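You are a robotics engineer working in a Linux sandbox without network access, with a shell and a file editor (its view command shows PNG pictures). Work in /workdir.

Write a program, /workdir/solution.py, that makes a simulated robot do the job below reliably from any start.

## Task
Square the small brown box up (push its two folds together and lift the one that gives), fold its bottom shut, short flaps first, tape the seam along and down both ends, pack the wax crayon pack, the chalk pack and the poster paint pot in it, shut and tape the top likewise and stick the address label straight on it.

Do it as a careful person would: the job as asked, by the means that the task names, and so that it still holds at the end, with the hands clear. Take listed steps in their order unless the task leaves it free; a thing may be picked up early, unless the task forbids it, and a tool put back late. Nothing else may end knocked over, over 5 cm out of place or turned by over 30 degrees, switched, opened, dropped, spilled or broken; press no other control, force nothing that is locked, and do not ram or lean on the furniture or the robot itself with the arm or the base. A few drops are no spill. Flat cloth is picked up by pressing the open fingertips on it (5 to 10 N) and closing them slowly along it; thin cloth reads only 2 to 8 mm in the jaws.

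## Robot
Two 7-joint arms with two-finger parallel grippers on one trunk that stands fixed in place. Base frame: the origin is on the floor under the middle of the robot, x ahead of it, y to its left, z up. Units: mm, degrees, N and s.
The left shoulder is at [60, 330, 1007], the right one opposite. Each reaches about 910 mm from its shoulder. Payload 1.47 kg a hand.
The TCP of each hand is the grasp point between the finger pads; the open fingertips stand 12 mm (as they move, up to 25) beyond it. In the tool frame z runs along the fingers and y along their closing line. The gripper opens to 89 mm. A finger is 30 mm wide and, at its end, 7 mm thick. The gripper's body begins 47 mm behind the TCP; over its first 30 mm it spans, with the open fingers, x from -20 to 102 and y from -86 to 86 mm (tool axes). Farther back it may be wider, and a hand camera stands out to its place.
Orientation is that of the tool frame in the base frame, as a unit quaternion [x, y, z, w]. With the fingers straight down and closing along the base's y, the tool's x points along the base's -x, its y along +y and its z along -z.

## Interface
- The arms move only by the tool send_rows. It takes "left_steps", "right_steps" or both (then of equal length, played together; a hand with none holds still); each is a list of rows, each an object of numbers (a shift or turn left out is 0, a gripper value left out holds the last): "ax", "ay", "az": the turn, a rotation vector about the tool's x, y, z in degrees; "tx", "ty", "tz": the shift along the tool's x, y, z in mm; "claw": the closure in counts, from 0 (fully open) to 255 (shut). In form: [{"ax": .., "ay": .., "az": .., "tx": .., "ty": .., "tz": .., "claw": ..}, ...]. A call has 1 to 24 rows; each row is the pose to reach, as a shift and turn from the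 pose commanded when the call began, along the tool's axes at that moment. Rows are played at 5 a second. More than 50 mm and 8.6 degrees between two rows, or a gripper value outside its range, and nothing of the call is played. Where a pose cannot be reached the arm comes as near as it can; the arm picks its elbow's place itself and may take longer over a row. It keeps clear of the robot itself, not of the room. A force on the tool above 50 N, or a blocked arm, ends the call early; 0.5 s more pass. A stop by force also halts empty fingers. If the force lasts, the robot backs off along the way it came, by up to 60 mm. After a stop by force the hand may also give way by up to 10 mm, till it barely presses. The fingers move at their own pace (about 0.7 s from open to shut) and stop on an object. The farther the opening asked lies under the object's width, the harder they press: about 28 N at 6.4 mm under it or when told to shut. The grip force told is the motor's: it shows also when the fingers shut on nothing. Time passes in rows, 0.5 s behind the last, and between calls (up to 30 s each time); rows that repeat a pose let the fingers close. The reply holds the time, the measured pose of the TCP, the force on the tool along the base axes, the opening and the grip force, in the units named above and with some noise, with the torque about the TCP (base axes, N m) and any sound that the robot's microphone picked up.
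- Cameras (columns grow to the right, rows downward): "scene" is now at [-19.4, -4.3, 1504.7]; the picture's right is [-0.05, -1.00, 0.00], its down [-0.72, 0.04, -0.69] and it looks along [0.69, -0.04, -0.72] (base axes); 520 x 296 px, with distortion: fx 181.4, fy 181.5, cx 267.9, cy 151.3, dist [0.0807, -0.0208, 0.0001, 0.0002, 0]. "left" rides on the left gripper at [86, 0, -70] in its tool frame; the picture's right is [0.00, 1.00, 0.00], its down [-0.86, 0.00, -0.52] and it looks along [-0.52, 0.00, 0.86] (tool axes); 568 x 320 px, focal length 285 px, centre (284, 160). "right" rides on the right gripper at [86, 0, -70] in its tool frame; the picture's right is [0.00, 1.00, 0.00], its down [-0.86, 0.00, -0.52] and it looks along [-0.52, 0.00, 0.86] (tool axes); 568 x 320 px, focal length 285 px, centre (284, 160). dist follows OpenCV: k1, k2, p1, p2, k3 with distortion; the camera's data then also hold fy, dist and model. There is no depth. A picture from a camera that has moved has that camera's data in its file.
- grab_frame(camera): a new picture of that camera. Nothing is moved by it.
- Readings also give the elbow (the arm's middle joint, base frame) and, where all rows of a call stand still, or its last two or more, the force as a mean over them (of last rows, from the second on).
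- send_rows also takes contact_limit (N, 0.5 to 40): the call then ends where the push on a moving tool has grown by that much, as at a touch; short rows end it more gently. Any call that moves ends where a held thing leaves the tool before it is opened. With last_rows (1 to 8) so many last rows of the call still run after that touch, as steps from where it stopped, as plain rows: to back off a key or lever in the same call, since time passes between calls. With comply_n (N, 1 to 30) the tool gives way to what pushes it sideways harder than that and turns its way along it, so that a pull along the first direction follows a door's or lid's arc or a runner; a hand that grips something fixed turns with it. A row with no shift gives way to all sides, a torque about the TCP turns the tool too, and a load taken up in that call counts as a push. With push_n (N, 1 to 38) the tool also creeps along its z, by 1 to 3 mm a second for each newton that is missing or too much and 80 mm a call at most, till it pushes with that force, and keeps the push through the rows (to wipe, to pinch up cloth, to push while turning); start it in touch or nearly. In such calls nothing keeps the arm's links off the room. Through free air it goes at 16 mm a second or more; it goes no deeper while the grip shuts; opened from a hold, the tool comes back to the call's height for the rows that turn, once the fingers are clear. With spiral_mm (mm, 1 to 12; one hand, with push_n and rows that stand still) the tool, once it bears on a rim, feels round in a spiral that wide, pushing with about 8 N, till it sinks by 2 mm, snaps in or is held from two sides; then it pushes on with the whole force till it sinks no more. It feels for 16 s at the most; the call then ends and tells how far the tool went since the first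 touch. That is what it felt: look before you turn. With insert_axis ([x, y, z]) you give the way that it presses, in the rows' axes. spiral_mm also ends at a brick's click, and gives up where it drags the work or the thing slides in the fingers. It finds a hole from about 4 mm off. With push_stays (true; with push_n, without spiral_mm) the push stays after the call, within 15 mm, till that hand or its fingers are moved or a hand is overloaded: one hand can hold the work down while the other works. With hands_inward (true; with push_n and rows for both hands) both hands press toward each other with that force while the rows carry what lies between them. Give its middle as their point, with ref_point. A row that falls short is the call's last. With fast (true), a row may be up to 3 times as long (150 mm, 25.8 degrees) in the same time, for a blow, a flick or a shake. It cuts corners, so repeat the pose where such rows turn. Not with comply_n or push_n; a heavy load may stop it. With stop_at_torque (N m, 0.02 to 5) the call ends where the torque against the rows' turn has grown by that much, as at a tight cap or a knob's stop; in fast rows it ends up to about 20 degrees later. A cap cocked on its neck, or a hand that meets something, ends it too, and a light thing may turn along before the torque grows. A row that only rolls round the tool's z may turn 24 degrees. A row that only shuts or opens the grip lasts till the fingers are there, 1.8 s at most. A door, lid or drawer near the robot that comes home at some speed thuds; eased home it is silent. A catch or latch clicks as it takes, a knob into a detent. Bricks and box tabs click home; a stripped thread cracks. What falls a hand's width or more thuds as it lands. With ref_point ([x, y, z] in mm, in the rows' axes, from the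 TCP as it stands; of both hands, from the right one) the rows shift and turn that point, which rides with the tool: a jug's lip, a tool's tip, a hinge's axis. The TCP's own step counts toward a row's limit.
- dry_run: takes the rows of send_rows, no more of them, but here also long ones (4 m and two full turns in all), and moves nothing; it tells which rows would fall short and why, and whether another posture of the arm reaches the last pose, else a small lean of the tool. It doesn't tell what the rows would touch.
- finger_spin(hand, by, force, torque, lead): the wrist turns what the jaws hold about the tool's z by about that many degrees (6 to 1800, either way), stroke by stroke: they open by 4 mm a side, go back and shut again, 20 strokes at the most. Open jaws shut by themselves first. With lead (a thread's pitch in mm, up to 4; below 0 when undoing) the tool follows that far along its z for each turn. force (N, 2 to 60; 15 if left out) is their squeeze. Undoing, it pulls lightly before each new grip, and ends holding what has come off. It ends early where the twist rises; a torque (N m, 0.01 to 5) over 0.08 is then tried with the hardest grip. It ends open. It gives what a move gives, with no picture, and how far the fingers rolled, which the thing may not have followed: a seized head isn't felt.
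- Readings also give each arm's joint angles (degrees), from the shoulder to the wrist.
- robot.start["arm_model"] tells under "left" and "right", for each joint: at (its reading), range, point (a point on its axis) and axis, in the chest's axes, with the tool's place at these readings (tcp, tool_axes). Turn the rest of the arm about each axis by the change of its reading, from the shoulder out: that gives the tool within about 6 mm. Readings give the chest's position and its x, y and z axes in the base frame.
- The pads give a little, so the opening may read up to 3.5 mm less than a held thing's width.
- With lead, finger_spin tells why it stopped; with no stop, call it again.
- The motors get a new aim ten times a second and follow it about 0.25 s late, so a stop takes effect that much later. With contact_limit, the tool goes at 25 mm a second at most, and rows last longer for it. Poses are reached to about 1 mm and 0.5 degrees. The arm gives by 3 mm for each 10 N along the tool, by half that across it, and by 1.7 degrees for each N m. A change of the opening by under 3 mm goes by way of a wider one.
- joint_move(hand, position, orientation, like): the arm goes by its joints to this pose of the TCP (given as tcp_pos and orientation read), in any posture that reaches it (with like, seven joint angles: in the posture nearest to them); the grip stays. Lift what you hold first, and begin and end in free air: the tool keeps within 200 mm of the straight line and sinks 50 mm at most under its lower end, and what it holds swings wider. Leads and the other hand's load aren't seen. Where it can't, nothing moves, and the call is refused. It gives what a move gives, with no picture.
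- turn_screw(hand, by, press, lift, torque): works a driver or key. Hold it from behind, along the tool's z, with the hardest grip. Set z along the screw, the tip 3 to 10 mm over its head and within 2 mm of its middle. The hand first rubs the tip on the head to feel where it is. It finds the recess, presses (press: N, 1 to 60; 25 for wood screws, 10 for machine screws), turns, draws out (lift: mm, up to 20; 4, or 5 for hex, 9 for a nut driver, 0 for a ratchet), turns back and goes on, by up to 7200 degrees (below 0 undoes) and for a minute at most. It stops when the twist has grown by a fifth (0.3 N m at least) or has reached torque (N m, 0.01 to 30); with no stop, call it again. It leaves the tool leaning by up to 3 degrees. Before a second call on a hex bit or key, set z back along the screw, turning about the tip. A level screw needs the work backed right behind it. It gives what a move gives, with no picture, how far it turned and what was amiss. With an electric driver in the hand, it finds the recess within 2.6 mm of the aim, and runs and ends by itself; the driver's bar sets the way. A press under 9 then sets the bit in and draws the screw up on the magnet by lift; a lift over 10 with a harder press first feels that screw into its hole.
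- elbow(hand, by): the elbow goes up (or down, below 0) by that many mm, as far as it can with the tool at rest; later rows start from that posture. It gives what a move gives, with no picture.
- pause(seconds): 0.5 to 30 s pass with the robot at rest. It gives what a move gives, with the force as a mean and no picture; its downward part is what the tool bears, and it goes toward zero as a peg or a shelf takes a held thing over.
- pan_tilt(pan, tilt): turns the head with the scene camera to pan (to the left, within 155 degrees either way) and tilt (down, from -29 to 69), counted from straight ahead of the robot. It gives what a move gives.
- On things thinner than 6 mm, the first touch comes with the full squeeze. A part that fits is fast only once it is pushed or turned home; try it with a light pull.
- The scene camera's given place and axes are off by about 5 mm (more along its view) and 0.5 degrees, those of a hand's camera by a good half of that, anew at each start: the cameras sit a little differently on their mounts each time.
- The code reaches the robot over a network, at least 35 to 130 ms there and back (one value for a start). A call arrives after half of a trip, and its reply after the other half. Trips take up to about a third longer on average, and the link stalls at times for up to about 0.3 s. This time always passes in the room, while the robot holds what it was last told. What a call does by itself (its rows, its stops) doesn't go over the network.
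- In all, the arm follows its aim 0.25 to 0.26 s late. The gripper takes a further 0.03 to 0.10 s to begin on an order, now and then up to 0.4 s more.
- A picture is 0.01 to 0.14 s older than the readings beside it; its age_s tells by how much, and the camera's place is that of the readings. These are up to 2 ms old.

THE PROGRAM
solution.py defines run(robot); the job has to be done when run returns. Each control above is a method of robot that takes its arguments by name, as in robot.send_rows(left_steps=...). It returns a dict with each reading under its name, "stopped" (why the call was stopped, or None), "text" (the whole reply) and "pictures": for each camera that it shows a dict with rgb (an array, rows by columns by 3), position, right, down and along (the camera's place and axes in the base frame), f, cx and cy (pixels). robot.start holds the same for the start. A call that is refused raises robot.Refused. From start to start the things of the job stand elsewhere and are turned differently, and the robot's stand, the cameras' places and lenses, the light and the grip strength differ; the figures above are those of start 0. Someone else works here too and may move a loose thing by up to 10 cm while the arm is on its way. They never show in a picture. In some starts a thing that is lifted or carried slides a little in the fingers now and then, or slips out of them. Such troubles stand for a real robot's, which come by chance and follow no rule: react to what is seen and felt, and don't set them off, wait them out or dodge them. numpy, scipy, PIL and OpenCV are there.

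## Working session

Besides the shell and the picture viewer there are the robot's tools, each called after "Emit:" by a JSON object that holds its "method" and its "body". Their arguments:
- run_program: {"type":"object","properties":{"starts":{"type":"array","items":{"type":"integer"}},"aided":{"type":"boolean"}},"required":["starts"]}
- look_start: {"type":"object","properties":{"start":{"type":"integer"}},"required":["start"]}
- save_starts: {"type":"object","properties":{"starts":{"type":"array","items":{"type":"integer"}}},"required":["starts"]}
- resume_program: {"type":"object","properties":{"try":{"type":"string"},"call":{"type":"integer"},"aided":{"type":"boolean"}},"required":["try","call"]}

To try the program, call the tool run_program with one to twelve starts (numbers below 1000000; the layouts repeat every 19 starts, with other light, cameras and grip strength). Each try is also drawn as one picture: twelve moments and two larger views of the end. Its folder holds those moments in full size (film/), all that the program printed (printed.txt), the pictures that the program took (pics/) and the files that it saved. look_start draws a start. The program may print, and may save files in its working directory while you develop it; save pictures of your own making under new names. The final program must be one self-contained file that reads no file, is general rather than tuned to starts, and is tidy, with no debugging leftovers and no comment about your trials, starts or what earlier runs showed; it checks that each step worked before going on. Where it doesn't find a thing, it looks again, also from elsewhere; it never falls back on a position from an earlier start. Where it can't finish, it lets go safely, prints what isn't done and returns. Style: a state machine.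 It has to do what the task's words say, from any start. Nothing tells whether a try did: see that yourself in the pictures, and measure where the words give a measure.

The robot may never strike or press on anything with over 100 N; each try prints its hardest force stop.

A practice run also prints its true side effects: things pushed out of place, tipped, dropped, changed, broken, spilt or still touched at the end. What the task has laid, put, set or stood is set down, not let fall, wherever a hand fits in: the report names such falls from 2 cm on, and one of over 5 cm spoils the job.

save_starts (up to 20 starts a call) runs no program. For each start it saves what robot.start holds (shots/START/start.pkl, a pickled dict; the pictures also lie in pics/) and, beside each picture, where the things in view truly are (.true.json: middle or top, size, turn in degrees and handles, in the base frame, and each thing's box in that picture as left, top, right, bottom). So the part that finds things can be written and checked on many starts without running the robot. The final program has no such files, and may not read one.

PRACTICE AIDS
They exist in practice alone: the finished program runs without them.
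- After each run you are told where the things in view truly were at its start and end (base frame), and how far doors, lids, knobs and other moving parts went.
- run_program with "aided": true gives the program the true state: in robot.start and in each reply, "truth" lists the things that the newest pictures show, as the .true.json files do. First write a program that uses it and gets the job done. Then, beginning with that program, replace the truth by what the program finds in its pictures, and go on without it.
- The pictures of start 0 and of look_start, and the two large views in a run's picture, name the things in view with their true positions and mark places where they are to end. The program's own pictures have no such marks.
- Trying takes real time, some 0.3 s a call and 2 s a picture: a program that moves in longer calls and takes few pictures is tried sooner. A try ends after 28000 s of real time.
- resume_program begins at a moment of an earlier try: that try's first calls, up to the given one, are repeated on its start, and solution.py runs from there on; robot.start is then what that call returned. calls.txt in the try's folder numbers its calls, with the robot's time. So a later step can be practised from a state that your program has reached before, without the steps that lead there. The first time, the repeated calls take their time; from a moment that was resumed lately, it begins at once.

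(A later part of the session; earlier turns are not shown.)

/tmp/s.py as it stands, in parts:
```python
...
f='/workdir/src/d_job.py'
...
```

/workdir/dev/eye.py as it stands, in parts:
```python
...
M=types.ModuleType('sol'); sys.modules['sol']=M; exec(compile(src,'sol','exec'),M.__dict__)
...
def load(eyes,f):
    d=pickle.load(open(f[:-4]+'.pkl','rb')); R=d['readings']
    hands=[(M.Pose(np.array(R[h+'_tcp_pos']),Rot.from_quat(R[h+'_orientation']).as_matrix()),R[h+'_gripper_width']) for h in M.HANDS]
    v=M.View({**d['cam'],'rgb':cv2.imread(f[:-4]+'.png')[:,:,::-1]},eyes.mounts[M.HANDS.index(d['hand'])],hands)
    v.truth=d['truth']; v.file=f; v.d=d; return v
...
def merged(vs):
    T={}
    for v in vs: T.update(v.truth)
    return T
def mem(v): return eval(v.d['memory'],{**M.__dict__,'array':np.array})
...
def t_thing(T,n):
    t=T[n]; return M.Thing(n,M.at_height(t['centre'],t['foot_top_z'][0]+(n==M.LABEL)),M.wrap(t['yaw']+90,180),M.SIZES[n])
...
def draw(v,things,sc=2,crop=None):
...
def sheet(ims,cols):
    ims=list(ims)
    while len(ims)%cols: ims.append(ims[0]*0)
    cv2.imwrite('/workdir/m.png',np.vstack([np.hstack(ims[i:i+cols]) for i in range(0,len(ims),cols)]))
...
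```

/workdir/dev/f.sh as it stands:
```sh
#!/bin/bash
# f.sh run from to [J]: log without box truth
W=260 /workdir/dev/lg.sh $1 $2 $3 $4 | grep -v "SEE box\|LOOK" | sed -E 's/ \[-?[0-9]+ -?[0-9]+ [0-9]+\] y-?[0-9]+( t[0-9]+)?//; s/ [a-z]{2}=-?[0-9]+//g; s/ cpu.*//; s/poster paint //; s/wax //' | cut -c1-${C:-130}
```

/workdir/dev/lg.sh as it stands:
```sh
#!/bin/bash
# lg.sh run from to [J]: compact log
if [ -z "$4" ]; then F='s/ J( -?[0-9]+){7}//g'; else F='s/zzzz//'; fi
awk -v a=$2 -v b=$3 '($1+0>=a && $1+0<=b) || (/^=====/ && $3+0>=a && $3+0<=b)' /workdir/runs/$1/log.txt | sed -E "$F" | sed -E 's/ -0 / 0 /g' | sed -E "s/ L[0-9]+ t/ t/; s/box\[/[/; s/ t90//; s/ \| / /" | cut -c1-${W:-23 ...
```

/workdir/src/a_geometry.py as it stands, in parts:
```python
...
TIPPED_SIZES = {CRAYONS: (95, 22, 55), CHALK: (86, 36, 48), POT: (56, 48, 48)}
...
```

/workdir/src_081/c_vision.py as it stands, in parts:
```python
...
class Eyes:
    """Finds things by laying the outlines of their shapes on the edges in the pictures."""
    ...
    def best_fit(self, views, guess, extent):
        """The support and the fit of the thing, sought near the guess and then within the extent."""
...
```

Emit:
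{"method": "run_program", "body": {"starts": [195,203,211,212,216,217,221,225,227,228], "aided": true}}

```text
start 195: the program ran to its end; ended at 950 s after 473 calls; force stops 0; side effects: parcel crayons was dropped, not set down; parcel chalk was dropped, not set down; picture: runs/082_start195/film.png
truly, at the start (base frame, mm): wax crayon pack middle [602.0, 27.0, 741.0], turned 25.0 degrees; small brown box inside top [676.0, -171.0, 810.0], turned -122.0 degrees; chalk pack middle [625.0, 203.0, 748.0], turned -165.0 degrees; poster paint pot middle [777.0, 191.0, 758.0], turned -68.0 degrees; address label middle [797.0, 54.0, 805.0], turned -80.0 degrees; small brown box back bottom flap middle [559.0, -275.0, 743.0], turned to 0.0 degrees (shut 90.0, open 0.0); small brown box right bottom flap middle [544.0, -307.0, 736.0], turned to -0.0 degrees (shut 90.0, open 0.0); small brown box back wall middle [635.0, -322.0, 743.0], turned to 178.0 degrees (shut 90.0, open 0.0); small brown box front bottom flap middle [638.0, -148.0, 734.0], turned to 0.0 degrees (shut 90.0, open 0.0); small brown box left bottom flap middle [660.0, -120.0, 740.0], turned to 0.0 degrees (shut 90.0, open 0.0)
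truly, at the end (base frame, mm): small brown box middle [672.0, -177.0, 784.0], turned -37.0 degrees; wax crayon pack middle [770.0, -41.0, 743.0], turned -83.0 degrees; chalk pack middle [656.0, -40.0, 749.0], turned -93.0 degrees; poster paint pot middle [748.0, 195.0, 758.0], turned -63.0 degrees; address label middle [797.0, 54.0, 805.0], turned -80.0 degrees; small brown box back top flap middle [575.0, -303.0, 873.0], turned to -8.1 degrees (shut 90.0, open 0.0); small brown box back wall middle [578.0, -299.0, 784.0], turned to 89.3 degrees (shut 90.0, open 0.0); small brown box right top flap middle [715.0, -305.0, 869.0], turned to 0.0 degrees (shut 90.0, open 0.0); small brown box left top flap middle [545.0, -178.0, 867.0], turned to 18.0 degrees (shut 90.0, open 0.0); red tape gun middle [686.0, -526.0, 759.0], turned 21.0 degrees; small brown box right wall middle [715.0, -305.0, 784.0], turned to 90.7 degrees (shut 90.0, open 0.0); small brown box front top flap middle [675.0, -173.0, 873.0], turned to -8.5 degrees (shut 90.0, open 0.0); small brown box left wall middle [535.0, -171.0, 784.0], turned to 90.7 degrees (shut 90.0, open 0.0); small yellow t-shirt middle [731.0, 560.0, 737.0]; small brown box right bottom flap middle [684.0, -282.0, 738.0], turned to 89.8 degrees (shut 90.0, open 0.0)
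truly, parts that move: small brown box back bottom flap turns from 90 (shut) to 0 (open) degrees: 0 at the start, -1.9 to 90.3 on the way, 90.1 at the end; small brown box right bottom flap turns from 90 (shut) to 0 (open) degrees: -0 at the start, -0 to 96.6 on the way, 89.8 at the end; small brown box back wall turns from 90 (shut) to 0 (open) degrees: 178 at the start, 47 to 178 on the way, 89.3 at the end; small brown box front bottom flap turns from 90 (shut) to 0 (open) degrees: 0 at the start, 0 to 90.3 on the way, 90.1 at the end; small brown box left bottom flap turns from 90 (shut) to 0 (open) degrees: 0 at the start, 0 to 99.4 on the way, 89.8 at the end; small brown box back top flap turns from 90 (shut) to 0 (open) degrees: 0 at the start, -23.7 to 3.2 on the way, -8.1 at the end; small brown box left wall turns from 90 (shut) to 0 (open) degrees: 2 at the start, 2 to 133 on the way, 90.7 at the end; small brown box front top flap turns from 90 (shut) to 0 (open) degrees: 0 at the start, -26.3 to 2 on the way, -8.5 at the end
@245 pack: the right hand lost its load
@310 pack: the right hand lost its load
@335 fetch: the chalk pack is no longer where it was
@360 fetch: the chalk pack is no longer where it was
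@385 fetch: the chalk pack is no longer where it was
@417 set_down: the left hand lost its load
@441 fetch: the chalk pack is no longer where it was
@466 fetch: the chalk pack is no longer where it was
Not done: pack the wax crayon pack; pack the chalk pack; pack the poster paint pot; shut and tape the top; stick the label on
END None 473

start 203: the program ran to its end; ended at 1295 s after 608 calls; force stops 0; side effects: parcel chalk was dropped, not set down; picture: runs/082_start203/film.png
truly, at the start (base frame, mm): small brown box middle [660.0, -201.0, 734.0], turned -88.0 degrees; wax crayon pack middle [671.0, -2.0, 741.0], turned 104.0 degrees; small brown box inside top [615.0, -203.0, 810.0], turned -88.0 degrees; chalk pack middle [711.0, 86.0, 748.0], turned -102.0 degrees; poster paint pot middle [874.0, 241.0, 758.0], turned -100.0 degrees; address label middle [845.0, 47.0, 805.0], turned -102.0 degrees; small brown box back bottom flap middle [577.0, -355.0, 743.0], turned to 0.0 degrees (shut 90.0, open 0.0); small brown box back wall middle [666.0, -351.0, 743.0], turned to 178.0 degrees (shut 90.0, open 0.0); small brown box front bottom flap middle [571.0, -205.0, 734.0], turned to 0.0 degrees (shut 90.0, open 0.0); small brown box left bottom flap middle [574.0, -170.0, 740.0], turned to 0.0 degrees (shut 90.0, open 0.0); small brown box back top flap middle [755.0, -348.0, 743.0], turned to 0.0 degrees (shut 90.0, open 0.0); small brown box left wall middle [659.0, -166.0, 740.0], turned to 2.0 degrees (shut 90.0, open 0.0); small brown box front top flap middle [749.0, -198.0, 734.0], turned to 0.0 degrees (shut 90.0, open 0.0); red tape gun middle [731.0, -536.0, 759.0], turned 9.0 degrees; small brown box left top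 flap middle [743.0, -163.0, 740.0], turned to 0.0 degrees (shut 90.0, open 0.0)
truly, at the end (base frame, mm): small brown box middle [692.0, -156.0, 784.0], turned -34.0 degrees; address label middle [671.0, -189.0, 837.0], turned -124.0 degrees; label feeder middle [846.0, 47.0, 767.0], turned -102.0 degrees; small brown box back top flap middle [626.0, -251.0, 835.0], turned to 89.9 degrees (shut 90.0, open 0.0); small brown box back wall middle [605.0, -283.0, 784.0], turned to 89.7 degrees (shut 90.0, open 0.0); small brown box left top flap middle [587.0, -178.0, 831.0], turned to 89.9 degrees (shut 90.0, open 0.0); small brown box left wall middle [556.0, -157.0, 784.0], turned to 90.3 degrees (shut 90.0, open 0.0); small brown box front top flap middle [670.0, -188.0, 835.0], turned to 90.3 degrees (shut 90.0, open 0.0); red tape gun middle [732.0, -537.0, 759.0], turned 9.0 degrees; small brown box right wall middle [741.0, -283.0, 784.0], turned to 90.3 degrees (shut 90.0, open 0.0)
truly, parts that move: small brown box back bottom flap turns from 90 (shut) to 0 (open) degrees: 0 at the start, -2.1 to 90.3 on the way, 90 at the end; small brown box back wall turns from 90 (shut) to 0 (open) degrees: 178 at the start, 47.6 to 178 on the way, 89.7 at the end; small brown box front bottom flap turns from 90 (shut) to 0 (open) degrees: 0 at the start, 0 to 90.3 on the way, 90 at the end; small brown box left bottom flap turns from 90 (shut) to 0 (open) degrees: 0 at the start, 0 to 99 on the way, 89.7 at the end; small brown box back top flap turns from 90 (shut) to 0 (open) degrees: 0 at the start, -23.4 to 90.3 on the way, 89.9 at the end; small brown box left wall turns from 90 (shut) to 0 (open) degrees: 2 at the start, 2 to 132.4 on the way, 90.3 at the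 end; small brown box front top flap turns from 90 (shut) to 0 (open) degrees: 0 at the start, -26.7 to 90.3 on the way, 90.3 at the end; small brown box left top flap turns from 90 (shut) to 0 (open) degrees: 0 at the start, 0 to 98.5 on the way, 89.9 at the end
@255 fetch: the right hand lost its load
@320 set_down: the left hand lost its load
@353 pack: the right hand lost its load
@386 set_down: the left hand lost its load
@417 set_down: the left hand lost its load
END None 608

start 211: the program ran to its end; ended at 1184 s after 581 calls; force stops 0; side effects: parcel paint was dropped, not set down; picture: runs/082_start211/film.png
truly, at the start (base frame, mm): wax crayon pack middle [560.0, -35.0, 742.0], turned 94.0 degrees; small brown box inside top [652.0, -188.0, 810.0], turned -85.0 degrees; chalk pack middle [580.0, 71.0, 748.0], turned 134.0 degrees; poster paint pot middle [569.0, 198.0, 758.0], turned -113.0 degrees; address label middle [858.0, 16.0, 805.0], turned -108.0 degrees; small brown box left bottom flap middle [609.0, -157.0, 740.0], turned to 0.0 degrees (shut 90.0, open 0.0); small brown box front bottom flap middle [608.0, -192.0, 734.0], turned to 0.0 degrees (shut 90.0, open 0.0); small brown box back bottom flap middle [621.0, -341.0, 743.0], turned to 0.0 degrees (shut 90.0, open 0.0); small brown box left wall middle [693.0, -149.0, 740.0], turned to 2.0 degrees (shut 90.0, open 0.0); small brown box back wall middle [709.0, -334.0, 743.0], turned to 178.0 degrees (shut 90.0, open 0.0)
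truly, at the end (base frame, mm): small brown box middle [677.0, -173.0, 784.0], turned -37.0 degrees; poster paint pot middle [680.0, -214.0, 761.0], turned -80.0 degrees; address label middle [858.0, 16.0, 805.0], turned -108.0 degrees; small brown box back top flap middle [579.0, -299.0, 873.0], turned to -8.9 degrees (shut 90.0, open 0.0); small brown box back wall middle [582.0, -294.0, 784.0], turned to 88.9 degrees (shut 90.0, open 0.0); small brown box right top flap middle [719.0, -301.0, 869.0], turned to 0.0 degrees (shut 90.0, open 0.0); small brown box left top flap middle [547.0, -172.0, 868.0], turned to 12.8 degrees (shut 90.0, open 0.0); red tape gun middle [677.0, -531.0, 759.0], turned 8.0 degrees; small brown box right wall middle [719.0, -301.0, 784.0], turned to 91.1 degrees (shut 90.0, open 0.0); small brown box front top flap middle [681.0, -168.0, 873.0], turned to -10.7 degrees (shut 90.0, open 0.0); small brown box back bottom flap middle [605.0, -264.0, 734.0], turned to 90.1 degrees (shut 90.0, open 0.0); small yellow t-shirt middle [731.0, 560.0, 737.0]; small brown box left wall middle [540.0, -167.0, 784.0], turned to 91.1 degrees (shut 90.0, open 0.0); small brown box right bottom flap middle [689.0, -277.0, 737.0], turned to 89.8 degrees (shut 90.0, open 0.0)
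truly, parts that move: small brown box left bottom flap turns from 90 (shut) to 0 (open) degrees: 0 at the start, 0 to 98.8 on the way, 89.8 at the end; small brown box front bottom flap turns from 90 (shut) to 0 (open) degrees: 0 at the start, 0 to 90.3 on the way, 90.1 at the end; small brown box back bottom flap turns from 90 (shut) to 0 (open) degrees: 0 at the start, -1.9 to 90.3 on the way, 90.1 at the end; small brown box left wall turns from 90 (shut) to 0 (open) degrees: 2 at the start, 2 to 132.1 on the way, 91.1 at the end; small brown box back wall turns from 90 (shut) to 0 (open) degrees: 178 at the start, 47.9 to 178 on the way, 88.9 at the end; small brown box back top flap turns from 90 (shut) to 0 (open) degrees: 0 at the start, -24.7 to 3.8 on the way, -8.9 at the end; small brown box front top flap turns from 90 (shut) to 0 (open) degrees: 0 at the start, -27.8 to 1.8 on the way, -10.7 at the end; small brown box left top flap turns from 90 (shut) to 0 (open) degrees: 0 at the start, 0 to 36.7 on the way, 12.8 at the end
@224 fetch: the left hand lost its load
@320 pack: the right hand lost its load
@414 pack: the right hand lost its load
@448 pack: the right hand lost its load
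@477 find_goods: no hand gets at the goods
@502 find_goods: no hand gets at the goods
@525 find_goods: no hand gets at the goods
@550 find_goods: no hand gets at the goods
@575 find_goods: no hand gets at the goods
Not done: pack the poster paint pot; shut and tape the top; stick the label on
END None 581

start 212: the program ran to its end; ended at 1302 s after 648 calls; force stops 0; side effects: none; picture: runs/082_start212/film.png
truly, at the start (base frame, mm): small brown box middle [642.0, -189.0, 734.0], turned -89.0 degrees; wax crayon pack middle [640.0, 253.0, 741.0], turned 77.0 degrees; small brown box inside top [598.0, -190.0, 810.0], turned -89.0 degrees; chalk pack middle [619.0, 123.0, 748.0], turned -59.0 degrees; poster paint pot middle [714.0, -24.0, 758.0], turned 130.0 degrees; address label middle [843.0, 58.0, 805.0], turned -90.0 degrees; small brown box front bottom flap middle [554.0, -191.0, 734.0], turned to 0.0 degrees (shut 90.0, open 0.0); small brown box left bottom flap middle [557.0, -155.0, 740.0], turned to 0.0 degrees (shut 90.0, open 0.0); small brown box back bottom flap middle [556.0, -340.0, 743.0], turned to 0.0 degrees (shut 90.0, open 0.0); small brown box left wall middle [642.0, -154.0, 740.0], turned to 2.0 degrees (shut 90.0, open 0.0); small brown box back wall middle [645.0, -339.0, 743.0], turned to 178.0 degrees (shut 90.0, open 0.0); small brown box left top flap middle [727.0, -153.0, 740.0], turned to 0.0 degrees (shut 90.0, open 0.0); small brown box front top flap middle [731.0, -188.0, 734.0], turned to 0.0 degrees (shut 90.0, open 0.0)
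truly, at the end (base frame, mm): small brown box middle [675.0, -164.0, 784.0], turned -35.0 degrees; address label middle [654.0, -194.0, 837.0], turned -125.0 degrees; label feeder middle [842.0, 58.0, 767.0], turned -90.0 degrees; small brown box back top flap middle [604.0, -255.0, 835.0], turned to 89.9 degrees (shut 90.0, open 0.0); small brown box back wall middle [583.0, -287.0, 784.0], turned to 88.1 degrees (shut 90.0, open 0.0); small brown box left top flap middle [567.0, -184.0, 831.0], turned to 89.9 degrees (shut 90.0, open 0.0); small brown box left wall middle [537.0, -161.0, 784.0], turned to 91.9 degrees (shut 90.0, open 0.0); small brown box front top flap middle [653.0, -195.0, 835.0], turned to 90.3 degrees (shut 90.0, open 0.0); small brown box back bottom flap middle [604.0, -255.0, 734.0], turned to 90.0 degrees (shut 90.0, open 0.0); red tape gun middle [731.0, -563.0, 759.0], turned 9.0 degrees
truly, parts that move: small brown box front bottom flap turns from 90 (shut) to 0 (open) degrees: 0 at the start, 0 to 90.3 on the way, 90 at the end; small brown box left bottom flap turns from 90 (shut) to 0 (open) degrees: 0 at the start, 0 to 97.5 on the way, 89.7 at the end; small brown box back bottom flap turns from 90 (shut) to 0 (open) degrees: 0 at the start, -1.9 to 90.3 on the way, 90 at the end; small brown box left wall turns from 90 (shut) to 0 (open) degrees: 2 at the start, 2 to 132.3 on the way, 91.9 at the end; small brown box back wall turns from 90 (shut) to 0 (open) degrees: 178 at the start, 47.7 to 178 on the way, 88.1 at the end; small brown box left top flap turns from 90 (shut) to 0 (open) degrees: 0 at the start, 0 to 99.1 on the way, 89.9 at the end; small brown box front top flap turns from 90 (shut) to 0 (open) degrees: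 0 at the start, -26.8 to 90.3 on the way, 90.3 at the end; small brown box back top flap turns from 90 (shut) to 0 (open) degrees: 0 at the start, -27.2 to 90.3 on the way, 89.9 at the end
@116 take_gun: the gun slid in the fingers
@243 fetch: the fingers came down on the wax crayon pack
@397 set_down: the left hand lost its load
@428 set_down: the left hand lost its load
END None 648

start 216: the program ran to its end; ended at 1215 s after 604 calls; force stops 0; side effects: parcel paint was dropped, not set down; picture: runs/082_start216/film.png
truly, at the start (base frame, mm): small brown box middle [664.0, -192.0, 734.0], turned -80.0 degrees; wax crayon pack middle [692.0, 10.0, 741.0], turned -84.0 degrees; small brown box inside top [620.0, -199.0, 810.0], turned -80.0 degrees; chalk pack middle [654.0, 100.0, 748.0], turned 76.0 degrees; poster paint pot middle [763.0, 204.0, 758.0], turned 111.0 degrees; address label middle [875.0, 45.0, 805.0], turned -94.0 degrees; small brown box left bottom flap middle [575.0, -172.0, 740.0], turned to 0.0 degrees (shut 90.0, open 0.0); small brown box front bottom flap middle [577.0, -207.0, 734.0], turned to 0.0 degrees (shut 90.0, open 0.0); small brown box left wall middle [658.0, -157.0, 740.0], turned to 2.0 degrees (shut 90.0, open 0.0); small brown box back bottom flap middle [603.0, -355.0, 743.0], turned to 0.0 degrees (shut 90.0, open 0.0); small brown box back wall middle [690.0, -339.0, 743.0], turned to 178.0 degrees (shut 90.0, open 0.0)
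truly, at the end (base frame, mm): small brown box middle [697.0, -159.0, 784.0], turned -33.0 degrees; address label middle [674.0, -192.0, 837.0], turned -123.0 degrees; small brown box back top flap middle [629.0, -252.0, 835.0], turned to 89.9 degrees (shut 90.0, open 0.0); label feeder middle [874.0, 45.0, 767.0], turned -95.0 degrees; small brown box back wall middle [608.0, -284.0, 784.0], turned to 87.7 degrees (shut 90.0, open 0.0); small brown box left top flap middle [590.0, -182.0, 831.0], turned to 90.0 degrees (shut 90.0, open 0.0); small brown box left wall middle [559.0, -160.0, 784.0], turned to 92.3 degrees (shut 90.0, open 0.0); small brown box front top flap middle [676.0, -191.0, 835.0], turned to 90.3 degrees (shut 90.0, open 0.0); small brown box right wall middle [746.0, -283.0, 784.0], turned to 92.3 degrees (shut 90.0, open 0.0); red tape gun middle [772.0, -544.0, 759.0], turned 20.0 degrees
truly, parts that move: small brown box left bottom flap turns from 90 (shut) to 0 (open) degrees: 0 at the start, 0 to 96.4 on the way, 89.7 at the end; small brown box front bottom flap turns from 90 (shut) to 0 (open) degrees: 0 at the start, 0 to 90.3 on the way, 90 at the end; small brown box left wall turns from 90 (shut) to 0 (open) degrees: 2 at the start, 2 to 132.6 on the way, 92.3 at the end; small brown box back bottom flap turns from 90 (shut) to 0 (open) degrees: 0 at the start, -2 to 90.3 on the way, 90 at the end; small brown box back wall turns from 90 (shut) to 0 (open) degrees: 178 at the start, 47.4 to 178 on the way, 87.7 at the end; small brown box back top flap turns from 90 (shut) to 0 (open) degrees: 0 at the start, -24.5 to 90.3 on the way, 89.9 at the end; small brown box front top flap turns from 90 (shut) to 0 (open) degrees: 0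 at the start, -27.2 to 90.3 on the way, 90.3 at the end; small brown box left top flap turns from 90 (shut) to 0 (open) degrees: 0 at the start, 0 to 100 on the way, 90 at the end
@288 fetch: the right hand lost its load
@383 set_down: the left hand lost its load
@445 pack: the right hand lost its load
END None 604

start 217: the program ran to its end; ended at 1034 s after 521 calls; force stops 0; side effects: parcel paint was dropped, not set down; parcel chalk was dropped, not set down; picture: runs/082_start217/film.png
truly, at the start (base frame, mm): wax crayon pack middle [585.0, 63.0, 741.0], turned 53.0 degrees; small brown box inside top [632.0, -191.0, 810.0], turned -99.0 degrees; chalk pack middle [708.0, 87.0, 748.0], turned 180.0 degrees; poster paint pot middle [683.0, 223.0, 758.0], turned 171.0 degrees; address label middle [838.0, 50.0, 805.0], turned -92.0 degrees; small yellow t-shirt middle [731.0, 560.0, 737.0]; small brown box back bottom flap middle [565.0, -332.0, 743.0], turned to 0.0 degrees (shut 90.0, open 0.0); small brown box front bottom flap middle [588.0, -184.0, 734.0], turned to 0.0 degrees (shut 90.0, open 0.0); small brown box left bottom flap middle [598.0, -150.0, 740.0], turned to 0.0 degrees (shut 90.0, open 0.0); small brown box back wall middle [652.0, -346.0, 743.0], turned to 178.0 degrees (shut 90.0, open 0.0); folded yellow t-shirt middle [721.0, 917.0, 761.0], turned -89.0 degrees
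truly, at the end (base frame, mm): small brown box middle [676.0, -177.0, 784.0], turned -37.0 degrees; chalk pack middle [692.0, -42.0, 750.0], turned 153.0 degrees; poster paint pot middle [642.0, -239.0, 770.0], turned -116.0 degrees; address label middle [838.0, 50.0, 805.0], turned -92.0 degrees; small brown box back top flap middle [575.0, -299.0, 873.0], turned to -7.4 degrees (shut 90.0, open 0.0); small brown box back wall middle [578.0, -295.0, 784.0], turned to 87.6 degrees (shut 90.0, open 0.0); small brown box right top flap middle [716.0, -303.0, 869.0], turned to 0.0 degrees (shut 90.0, open 0.0); small brown box left top flap middle [544.0, -174.0, 868.0], turned to 13.4 degrees (shut 90.0, open 0.0); red tape gun middle [679.0, -521.0, 759.0], turned 12.0 degrees; small brown box right wall middle [716.0, -304.0, 784.0], turned to 92.4 degrees (shut 90.0, open 0.0); small brown box front top flap middle [680.0, -171.0, 873.0], turned to -10.2 degrees (shut 90.0, open 0.0); small yellow t-shirt middle [731.0, 560.0, 737.0]; small brown box left wall middle [538.0, -169.0, 784.0], turned to 92.4 degrees (shut 90.0, open 0.0); small brown box right bottom flap middle [687.0, -279.0, 737.0], turned to 89.7 degrees (shut 90.0, open 0.0); small brown box left bottom flap middle [567.0, -193.0, 737.0], turned to 89.7 degrees (shut 90.0, open 0.0)
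truly, parts that move: small brown box back bottom flap turns from 90 (shut) to 0 (open) degrees: 0 at the start, -1.9 to 90.3 on the way, 90.1 at the end; small brown box front bottom flap turns from 90 (shut) to 0 (open) degrees: 0 at the start, -0.6 to 90.3 on the way, 90 at the end; small brown box left bottom flap turns from 90 (shut) to 0 (open) degrees: 0 at the start, 0 to 97.9 on the way, 89.7 at the end; small brown box back wall turns from 90 (shut) to 0 (open) degrees: 178 at the start, 46.3 to 178 on the way, 87.6 at the end; small brown box back top flap turns from 90 (shut) to 0 (open) degrees: 0 at the start, -21.4 to 3.5 on the way, -7.4 at the end; small brown box left wall turns from 90 (shut) to 0 (open) degrees: 2 at the start, 2 to 133.7 on the way, 92.4 at the end; small brown box front top flap turns from 90 (shut) to 0 (open) degrees: 0 at the start, -27.2 to 1.8 on the way, -10.2 at the end; small brown box left top flap turns from 90 (shut) to 0 (open) degrees: 0 at the start, 0 to 35.1 on the way, 13.4 at the end
@224 pack: the right hand lost its load
@287 set_down: the left hand lost its load
@320 pack: the right hand lost its load
@383 pack: the right hand lost its load
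@410 drag: the finger missed the chalk pack
@436 drag: the finger missed the chalk pack
@462 drag: the finger missed the chalk pack
@488 drag: the finger missed the chalk pack
@514 drag: the finger missed the chalk pack
Not done: pack the chalk pack; shut and tape the top; stick the label on
END None 521

start 221: the program ran to its end; ended at 1030 s after 500 calls; force stops 0; side effects: parcel paint on the floor; parcel paint was dropped, not set down; picture: runs/082_start221/film.png
truly, at the start (base frame, mm): small brown box middle [660.0, -141.0, 734.0], turned -93.0 degrees; wax crayon pack middle [598.0, 72.0, 741.0], turned -107.0 degrees; small brown box inside top [616.0, -139.0, 810.0], turned -93.0 degrees; chalk pack middle [630.0, 157.0, 748.0], turned -91.0 degrees; poster paint pot middle [747.0, 219.0, 758.0], turned 57.0 degrees; address label middle [774.0, 92.0, 805.0], turned -84.0 degrees; small brown box front bottom flap middle [571.0, -137.0, 734.0], turned to 0.0 degrees (shut 90.0, open 0.0); small brown box left bottom flap middle [577.0, -102.0, 740.0], turned to 0.0 degrees (shut 90.0, open 0.0); small brown box back bottom flap middle [564.0, -286.0, 743.0], turned to 0.0 degrees (shut 90.0, open 0.0); small brown box left wall middle [662.0, -106.0, 740.0], turned to 2.0 degrees (shut 90.0, open 0.0); small brown box back wall middle [652.0, -291.0, 743.0], turned to 178.0 degrees (shut 90.0, open 0.0); small brown box left top flap middle [747.0, -111.0, 740.0], turned to 0.0 degrees (shut 90.0, open 0.0); small brown box front top flap middle [749.0, -146.0, 734.0], turned to 0.0 degrees (shut 90.0, open 0.0); label feeder middle [775.0, 93.0, 767.0], turned -84.0 degrees; small brown box back top flap middle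 [741.0, -296.0, 743.0], turned to 0.0 degrees (shut 90.0, open 0.0)
truly, at the end (base frame, mm): small brown box middle [676.0, -129.0, 784.0], turned -37.0 degrees; poster paint pot middle [267.0, -101.0, 24.0], turned 77.0 degrees; address label middle [774.0, 92.0, 805.0], turned -84.0 degrees; small brown box back top flap middle [578.0, -255.0, 873.0], turned to -9.4 degrees (shut 90.0, open 0.0); small brown box back wall middle [581.0, -250.0, 784.0], turned to 89.1 degrees (shut 90.0, open 0.0); small brown box right top flap middle [718.0, -257.0, 869.0], turned to 0.0 degrees (shut 90.0, open 0.0); red tape gun middle [695.0, -471.0, 759.0], turned 13.0 degrees; small brown box left top flap middle [548.0, -129.0, 868.0], turned to 15.5 degrees (shut 90.0, open 0.0); label feeder middle [775.0, 93.0, 767.0], turned -84.0 degrees; small brown box right wall middle [718.0, -258.0, 784.0], turned to 90.9 degrees (shut 90.0, open 0.0); small brown box back bottom flap middle [604.0, -220.0, 734.0], turned to 90.1 degrees (shut 90.0, open 0.0); small yellow t-shirt middle [731.0, 610.0, 737.0]; small brown box front top flap middle [680.0, -124.0, 873.0], turned to -10.7 degrees (shut 90.0, open 0.0)
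truly, parts that move: small brown box front bottom flap turns from 90 (shut) to 0 (open) degrees: 0 at the start, 0 to 90.3 on the way, 90.1 at the end; small brown box left bottom flap turns from 90 (shut) to 0 (open) degrees: 0 at the start, 0 to 98.1 on the way, 89.8 at the end; small brown box back bottom flap turns from 90 (shut) to 0 (open) degrees: 0 at the start, -1.8 to 90.3 on the way, 90.1 at the end; small brown box left wall turns from 90 (shut) to 0 (open) degrees: 2 at the start, 2 to 132.5 on the way, 90.9 at the end; small brown box back wall turns from 90 (shut) to 0 (open) degrees: 178 at the start, 47.5 to 178 on the way, 89.1 at the end; small brown box left top flap turns from 90 (shut) to 0 (open) degrees: 0 at the start, 0 to 35.5 on the way, 15.5 at the end; small brown box front top flap turns from 90 (shut) to 0 (open) degrees: 0 at the start, -27.7 to 1.6 on the way, -10.7 at the end; small brown box back top flap turns from 90 (shut) to 0 (open) degrees: 0 at the start, -24.8 to 4.4 on the way, -9.4 at the end
@344 pack: the right hand lost its load
@377 pack: the right hand lost its load
@402 find_goods: no hand gets at the goods
@425 find_goods: no hand gets at the goods
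@448 find_goods: no hand gets at the goods
@471 find_goods: no hand gets at the goods
@494 find_goods: no hand gets at the goods
Not done: pack the poster paint pot; shut and tape the top; stick the label on
END None 500

start 225: the program ran to its end; ended at 1314 s after 626 calls; force stops 0; side effects: none; picture: runs/082_start225/film.png
truly, at the start (base frame, mm): small brown box middle [673.0, -185.0, 734.0], turned -90.0 degrees; wax crayon pack middle [598.0, 2.0, 741.0], turned -87.0 degrees; small brown box inside top [628.0, -185.0, 810.0], turned -90.0 degrees; chalk pack middle [593.0, 90.0, 748.0], turned -94.0 degrees; poster paint pot middle [687.0, 173.0, 758.0], turned -54.0 degrees; address label middle [803.0, 40.0, 805.0], turned -90.0 degrees; small brown box back bottom flap middle [584.0, -335.0, 743.0], turned to 0.0 degrees (shut 90.0, open 0.0); small brown box front bottom flap middle [584.0, -185.0, 734.0], turned to 0.0 degrees (shut 90.0, open 0.0); small brown box left bottom flap middle [588.0, -150.0, 740.0], turned to 0.0 degrees (shut 90.0, open 0.0); small brown box back wall middle [673.0, -335.0, 743.0], turned to 178.0 degrees (shut 90.0, open 0.0); small brown box left wall middle [673.0, -150.0, 740.0], turned to 2.0 degrees (shut 90.0, open 0.0); label feeder middle [804.0, 40.0, 767.0], turned -90.0 degrees
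truly, at the end (base frame, mm): small brown box middle [669.0, -158.0, 784.0], turned -35.0 degrees; address label middle [653.0, -193.0, 837.0], turned -125.0 degrees; label feeder middle [804.0, 40.0, 767.0], turned -90.0 degrees; small brown box back top flap middle [599.0, -251.0, 835.0], turned to 89.9 degrees (shut 90.0, open 0.0); small brown box back wall middle [577.0, -282.0, 784.0], turned to 88.3 degrees (shut 90.0, open 0.0); small brown box left top flap middle [562.0, -179.0, 831.0], turned to 89.9 degrees (shut 90.0, open 0.0); small brown box front top flap middle [647.0, -190.0, 835.0], turned to 90.3 degrees (shut 90.0, open 0.0); small brown box left wall middle [531.0, -157.0, 784.0], turned to 91.7 degrees (shut 90.0, open 0.0); red tape gun middle [709.0, -551.0, 759.0], turned 10.0 degrees; small brown box right wall middle [715.0, -284.0, 784.0], turned to 91.7 degrees (shut 90.0, open 0.0)
truly, parts that move: small brown box back bottom flap turns from 90 (shut) to 0 (open) degrees: 0 at the start, -2 to 90.3 on the way, 90 at the end; small brown box front bottom flap turns from 90 (shut) to 0 (open) degrees: 0 at the start, -0.2 to 90.3 on the way, 90 at the end; small brown box left bottom flap turns from 90 (shut) to 0 (open) degrees: 0 at the start, 0 to 97.7 on the way, 89.7 at the end; small brown box back wall turns from 90 (shut) to 0 (open) degrees: 178 at the start, 46.7 to 178 on the way, 88.3 at the end; small brown box left wall turns from 90 (shut) to 0 (open) degrees: 2 at the start, 2 to 133.3 on the way, 91.7 at the end; small brown box back top flap turns from 90 (shut) to 0 (open) degrees: 0 at the start, -24.8 to 90.3 on the way, 89.9 at the end; small brown box front top flap turns from 90 (shut) to 0 (open) degrees: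 0 at the start, -26 to 90.3 on the way, 90.3 at the end; small brown box left top flap turns from 90 (shut) to 0 (open) degrees: 0 at the start, 0 to 98.2 on the way, 89.9 at the end
@251 fetch: the right hand lost its load
@284 pack: the right hand lost its load
@379 set_down: the left hand lost its load
@411 set_down: the left hand lost its load
@502 take_gun: the gun slid in the fingers
END None 626

start 227: the program ran to its end; ended at 1190 s after 598 calls; force stops 0; side effects: parcel paint was dropped, not set down; picture: runs/082_start227/film.png
truly, at the start (base frame, mm): small brown box middle [656.0, -223.0, 734.0], turned -94.0 degrees; wax crayon pack middle [641.0, 18.0, 741.0], turned 108.0 degrees; small brown box inside top [611.0, -220.0, 810.0], turned -94.0 degrees; chalk pack middle [621.0, 142.0, 748.0], turned 13.0 degrees; poster paint pot middle [755.0, 158.0, 758.0], turned 174.0 degrees; address label middle [819.0, 34.0, 805.0], turned -110.0 degrees; label feeder middle [820.0, 33.0, 767.0], turned -110.0 degrees; small brown box left bottom flap middle [573.0, -182.0, 740.0], turned to 0.0 degrees (shut 90.0, open 0.0); small brown box front bottom flap middle [567.0, -217.0, 734.0], turned to 0.0 degrees (shut 90.0, open 0.0); small brown box back bottom flap middle [556.0, -366.0, 743.0], turned to 0.0 degrees (shut 90.0, open 0.0); small brown box left wall middle [658.0, -188.0, 740.0], turned to 2.0 degrees (shut 90.0, open 0.0); small brown box back wall middle [645.0, -372.0, 743.0], turned to 178.0 degrees (shut 90.0, open 0.0); small yellow t-shirt middle [731.0, 560.0, 737.0]
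truly, at the end (base frame, mm): small brown box middle [667.0, -160.0, 784.0], turned -34.0 degrees; address label middle [647.0, -190.0, 837.0], turned -124.0 degrees; label feeder middle [816.0, 35.0, 767.0], turned -111.0 degrees; small brown box back top flap middle [598.0, -253.0, 835.0], turned to 89.9 degrees (shut 90.0, open 0.0); small brown box back wall middle [577.0, -284.0, 784.0], turned to 88.0 degrees (shut 90.0, open 0.0); small brown box left top flap middle [560.0, -182.0, 831.0], turned to 89.9 degrees (shut 90.0, open 0.0); small brown box front top flap middle [646.0, -192.0, 835.0], turned to 90.3 degrees (shut 90.0, open 0.0); small brown box left wall middle [529.0, -160.0, 784.0], turned to 92.0 degrees (shut 90.0, open 0.0); red tape gun middle [699.0, -578.0, 759.0], turned 10.0 degrees; small brown box right wall middle [715.0, -285.0, 784.0], turned to 92.0 degrees (shut 90.0, open 0.0)
truly, parts that move: small brown box left bottom flap turns from 90 (shut) to 0 (open) degrees: 0 at the start, 0 to 99.1 on the way, 89.7 at the end; small brown box front bottom flap turns from 90 (shut) to 0 (open) degrees: 0 at the start, 0 to 90.3 on the way, 90 at the end; small brown box back bottom flap turns from 90 (shut) to 0 (open) degrees: 0 at the start, -2 to 90.3 on the way, 90 at the end; small brown box left wall turns from 90 (shut) to 0 (open) degrees: 2 at the start, 2 to 132.6 on the way, 92 at the end; small brown box back wall turns from 90 (shut) to 0 (open) degrees: 178 at the start, 47.4 to 178 on the way, 88 at the end; small brown box back top flap turns from 90 (shut) to 0 (open) degrees: 0 at the start, -25.4 to 90.3 on the way, 89.9 at the end; small brown box front top flap turns from 90 (shut) to 0 (open) degrees: 0 at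 the start, -25.4 to 90.3 on the way, 90.3 at the end; small brown box left top flap turns from 90 (shut) to 0 (open) degrees: 0 at the start, 0 to 96.7 on the way, 89.9 at the end
@221 set_down: the left hand lost its load
@284 set_down: the left hand lost its load
@310 fetch: the chalk pack is no longer where it was
@435 pack: the right hand lost its load
END None 598

start 228: the program ran to its end; ended at 1316 s after 662 calls; force stops 0; side effects: parcel crayons was dropped, not set down; picture: runs/082_start228/film.png
truly, at the start (base frame, mm): small brown box middle [693.0, -188.0, 734.0], turned -94.0 degrees; wax crayon pack middle [578.0, 16.0, 741.0], turned -89.0 degrees; small brown box inside top [649.0, -185.0, 810.0], turned -94.0 degrees; chalk pack middle [627.0, 155.0, 748.0], turned 70.0 degrees; poster paint pot middle [742.0, 216.0, 758.0], turned -159.0 degrees; address label middle [848.0, 35.0, 805.0], turned -92.0 degrees; small brown box front bottom flap middle [605.0, -181.0, 734.0], turned to 0.0 degrees (shut 90.0, open 0.0); small brown box left bottom flap middle [611.0, -147.0, 740.0], turned to 0.0 degrees (shut 90.0, open 0.0); small brown box back bottom flap middle [593.0, -331.0, 743.0], turned to 0.0 degrees (shut 90.0, open 0.0); small brown box left wall middle [696.0, -153.0, 740.0], turned to 2.0 degrees (shut 90.0, open 0.0); small brown box back wall middle [682.0, -338.0, 743.0], turned to 178.0 degrees (shut 90.0, open 0.0); label feeder middle [849.0, 35.0, 767.0], turned -92.0 degrees
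truly, at the end (base frame, mm): small brown box middle [672.0, -164.0, 784.0], turned -35.0 degrees; address label middle [654.0, -200.0, 837.0], turned -125.0 degrees; label feeder middle [847.0, 35.0, 767.0], turned -92.0 degrees; small brown box back top flap middle [606.0, -258.0, 835.0], turned to 89.9 degrees (shut 90.0, open 0.0); small brown box back wall middle [584.0, -290.0, 784.0], turned to 89.8 degrees (shut 90.0, open 0.0); small brown box left top flap middle [567.0, -185.0, 831.0], turned to 90.0 degrees (shut 90.0, open 0.0); small brown box front top flap middle [650.0, -195.0, 835.0], turned to 90.3 degrees (shut 90.0, open 0.0); small brown box left wall middle [536.0, -163.0, 784.0], turned to 90.2 degrees (shut 90.0, open 0.0); red tape gun middle [710.0, -544.0, 759.0], turned 6.0 degrees; small brown box right wall middle [720.0, -291.0, 784.0], turned to 90.2 degrees (shut 90.0, open 0.0)
truly, parts that move: small brown box front bottom flap turns from 90 (shut) to 0 (open) degrees: 0 at the start, 0 to 90.3 on the way, 90 at the end; small brown box left bottom flap turns from 90 (shut) to 0 (open) degrees: 0 at the start, 0 to 99.5 on the way, 89.7 at the end; small brown box back bottom flap turns from 90 (shut) to 0 (open) degrees: 0 at the start, -2 to 90.3 on the way, 90 at the end; small brown box left wall turns from 90 (shut) to 0 (open) degrees: 2 at the start, 2 to 132.9 on the way, 90.2 at the end; small brown box back wall turns from 90 (shut) to 0 (open) degrees: 178 at the start, 47.1 to 178 on the way, 89.8 at the end; small brown box back top flap turns from 90 (shut) to 0 (open) degrees: 0 at the start, -22.8 to 90.3 on the way, 89.9 at the end; small brown box front top flap turns from 90 (shut) to 0 (open) degrees: 0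 at the start, -26.7 to 90.3 on the way, 90.3 at the end; small brown box left top flap turns from 90 (shut) to 0 (open) degrees: 0 at the start, 0 to 97.9 on the way, 90 at the end
@221 pack: the right hand lost its load
@285 pack: the right hand lost its load
@317 set_down: the left hand lost its load
@349 pack: the right hand lost its load
END None 662
```

```bash
cd /workdir; for x in 069_start108:412 069_start110:267 069_start110:345 076_start151:221 076_start151:252; do r=${x%:*}; c=${x#*:}; echo "-- $x"; C=70 dev/f.sh $r $((c-3)) $c | grep -v "====\|SEE\|!!!"; done; for r in runs/082*; do echo "-- $r"; grep -E "^EXP drop|RAISED" $r/log.txt | sed -E 's/EXP drop (wax |poster paint )?//; s/ pack//; s/RAISED the (left|right) hand lost its load t[0-9.]+ \[[^]]*\]//; s/None.*//; s/stopped in //; s/;.*//' | tr '\n' ' '; echo; done
```

```text
-- 069_start108:412
409 t939 |l 875 244 784 F 0 1 1 w68
410 t941 |l 875 245 784 F -1 0 -0 w48
411 t943 |l 788 245 854 F -1 1 -1 w48
412 RAISED the left hand lost its load t946.7 ['713 105 879', '622 -40
-- 069_start110:267
264 t607 |l 617 158 763 F 1 -1 -1 w68
265 t608 |l 617 157 764 F -1 0 2 w48
266 t611 |l 618 160 873 F 0 0 -1 w48
267 RAISED the left hand lost its load t616.6 ['643 19 873', '623 -402
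-- 069_start110:345
342 t750 |l 708 245 844 F 0 0 0 w68
343 t753 |l 709 244 783 F 0 0 0 w68
344 t754 |l 709 244 784 F 0 -0 3 w48
345 RAISED the left hand lost its load t756.4 ['710 245 897', '622 -40
-- 076_start151:221
218 t500 |l 617 10 758 F 0 -1 0 w76
219 t502 |l 616 10 758 F -1 1 0 w55
220 t504 |l 616 8 869 F 1 -1 -1 w55
221 RAISED the left hand lost its load t507.3 ['585 0 990', '622 -400 
-- 076_start151:252
249 t544 |r 661 20 808 F -1 -1 0 w75
250 t547 |r 661 20 763 F 0 0 -1 w75
251 t548 |r 661 20 763 F 1 0 0 w55
252 RAISED the right hand lost its load t551.1 ['589 418 1061', '653 1
-- runs/082_start195
crayon right 611 -106 990 245   chalk right 593 -62 990 310   pot left 739 194 890 417   
-- runs/082_start203
crayon right 583 14 838 255   320  row 2 (left hand): the force on the tool changed by as much as was asked chalk right 657 -116 990 353   pot left 711 128 880 386   pot left 644 -13 903 417   
-- runs/082_start211
crayon left 516 -33 835 224   chalk right 575 58 990 320   pot right 628 -16 990 414   pot right 653 -207 990 448   
-- runs/082_start212
pot left 645 18 880 397   pot left 653 20 926 428   
-- runs/082_start216
crayon right 643 -2 820 288   pot left 641 13 990 383   pot right 675 -150 990 445   
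-- runs/082_start217
crayon right 597 25 990 224   pot left 616 -11 981 287   pot right 658 -257 990 320   chalk right 641 -112 990 383   
-- runs/082_start221
pot right 566 16 990 344   pot right 578 -67 990 377   
-- runs/082_start225
251  row 7 (right hand): the held thing left the tool crayon right 560 -9 902 284   pot left 684 167 990 379   pot left 576 123 880 411   
-- runs/082_start227
crayon left 617 10 990 221   chalk left 624 54 990 284   pot right 663 -259 987 435   
-- runs/082_start228
crayon right 632 -222 990 221   chalk right 594 -94 990 285   pot left 662 17 894 317   pot right 645 -78 990 349   
```

```bash
cd /workdir && grep -E "SEE (wax|chalk|poster)|=====|TROUBLE" runs/082_start195/log.txt | awk '$1>=245 && $1<=340 || /^=====/ && $3>=245 && $3<=340' | sed 's/ cpu.*//; s/poster paint //; s/wax //' | cut -c1-90 | head -60; ls runs/082_start195/v3[1-3]*.png | xargs -n1 basename | tr '\n' ' '
```

```text
===== mind_goods 247
===== find_goods 253
266 SEE crayon pack sup 0.70 769 -41 741 a7.3  err -0.6 0.2 0.3
266 SEE crayon pack sup 0.36 769 -39 758 a7.5  err -1.1 1.7 0.5
266 SEE chalk pack sup 1.00 623 205 748 a-75.2  err -2.0 2.0 -0.2
266 SEE pot sup 1.00 777 193 758 a2.1  err 0.0 2.0 0.0
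===== fetch 268
271 SEE chalk pack sup 1.00 624 203 748 a-75.0  err -1.1 -0.0 0.0
273 SEE chalk pack sup 1.00 624 203 748 a-75.0  err -1.1 -0.0 0.0
===== set_down 277
===== find_goods 286
298 SEE crayon pack sup 0.70 769 -41 741 a7.4  err -0.7 -0.2 0.4
298 SEE crayon pack sup 0.39 768 -40 758 a7.7  err -1.5 1.0 0.7
298 SEE chalk pack sup 1.00 602 -21 748 a150.0  err -2.5 -0.5 -0.0
298 SEE pot sup 1.00 777 193 758 a2.4  err -0.2 1.5 0.0
===== fetch 300
303 SEE chalk pack sup 0.91 605 -21 748 a150.0  err -0.3 -0.8 0.0
305 SEE chalk pack sup 0.95 605 -21 748 a150.2  err -0.2 -0.8 0.2
===== pack 309
===== mind_goods 312
===== find_goods 318
331 SEE crayon pack sup 0.72 769 -41 741 a7.5  err -0.8 0.0 0.5
331 SEE crayon pack sup 0.38 768 -40 758 a7.3  err -1.5 1.4 0.3
331 SEE chalk pack sup 0.74 655 -43 748 a177.4  err -1.4 -2.8 0.4
331 SEE chalk pack sup 0.86 654 -38 754 a180.4  err -2.0 1.9 3.4
331 SEE pot sup 1.00 777 193 758 a2.2  err -0.1 1.9 0.0
===== fetch 333
335 SEE chalk pack sup 0.45 653 -43 754 a176.4  err -2.6 -3.4 -0.6
335 SEE chalk pack sup 0.99 654 -39 748 a176.9  err -2.3 0.7 -0.1
===== mind_goods 337
v311_pack_l.png v312_pack_r.png v320_find_goods_r.png v322_find_goods_r.png v328_find_goods_r.png v329_find_goods_l.png v331_find_goods_l.png v335_fetch_r.png v336_fetch_l.png v337_fetch_r.png 
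```

```bash
cd /workdir && grep -E "SEE (wax|chalk|poster)|=====|TROUBLE" runs/082_start217/log.txt | awk '$1>=383 && $1<=412 || /^=====/ && $3>=383 && $3<=412' | sed 's/ cpu.*//; s/poster paint //; s/wax //' | cut -c1-90; dev/f.sh 082_start217 404 410; cat > /tmp/p1.py <<'EOF'
import sys; sys.path.insert(0,'dev')
from eye import *
ims=[]
for run,n in (('082_start195',(329,331)),('082_start217',None)):
    e=M.Eyes(); fs=[f for f in sorted(glob.glob(f'runs/{run}/v*_find_goods_l.png')) if int(f.split('/v')[1][:3])>=(n[0] if n else 390)][:2]
    vs=[load(e,f) for f in fs]; e.mounts[:]=mem(vs[0])['mounts']; T=merged(vs); g=t_thing(T,M.CHALK); g.foot[2]=730
    a=e.best_fit(vs,g,(30,30)); b=e.best_fit(vs,M.replace(g,size=M.TIPPED_SIZES[M.CHALK]),(30,30)); print(a,b,T[M.CHALK])
    ims+=[draw(vs[0],[a[1]],4,True),draw(vs[1],[a[1]],4,True),draw(vs[0],[b[1]],4,True),draw(vs[1],[b[1]],4,True)]
sheet([cv2.resize(i,None,fx=.6,fy=.6,interpolation=cv2.INTER_AREA) for i in ims],4)
EOF
dev/py /tmp/p1.py
```

```text
===== mind_goods 385
===== find_goods 391
404 SEE chalk pack sup 0.86 692 -43 748 a63.0  err 0.3 -1.1 0.0
404 SEE chalk pack sup 0.89 694 -43 754 a62.8  err 1.9 -1.4 -0.2
===== drag 406
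===== mind_goods 412
404 SEE chalk pack sup 0.86 692 -43 748 a63.0  err 0.3 -1.1 0.0
404 SEE chalk pack sup 0.89 694 -43 754 a62.8  err 1.9 -1.4 -0.2
405 t825 |l 586 418 1061 F 0 -2 -1 w89
406 DRY every row is in reach
===== drag 406
407 t827 |l 586 418 1061 F 0 0 0 w0
408 t832 |l 665 -23 912 F 0 0 0 w0
409 t837 |l 690 -43 814 F 0 0 -0 w0
410 t839 |l 687 -37 796 F 1 0 0 w0
(np.float64(0.7777777777777778), Thing(name='chalk pack', foot=array([654.7, -42.8, 730. ]), angle=np.float64(-2.588730655216575), size=(86, 48, 36))) (np.float64(0.8095238095238095), Thing(name='chalk pack', foot=array([654. , -37.5, 730. ]), angle=np.float64(-1.2501876101569525), size=(86, 36, 48))) {'name': 'chalk pack', 'centre': [656.0, -40.0, 749.0], 'size': [48.0, 86.0, 36.0], 'yaw': -93.0, 'tilt': 177, 'foot_top_z': [730.0, 769.0]}
(np.float64(0.864406779661017), Thing(name='chalk pack', foot=array([692.3, -43. , 730. ]), angle=np.float64(62.7948188090148), size=(86, 48, 36))) (np.float64(0.8813559322033898), Thing(name='chalk pack', foot=array([694.1, -43.2, 730. ]), angle=np.float64(62.943760011101936), size=(86, 36, 48))) {'name': 'chalk pack', 'centre': [692.0, -42.0, 750.0], 'size': [48.0, 86.0, 36.0], 'yaw': 153.0, 'tilt': 178, 'foot_top_z': [730.0, 769.0]}
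```

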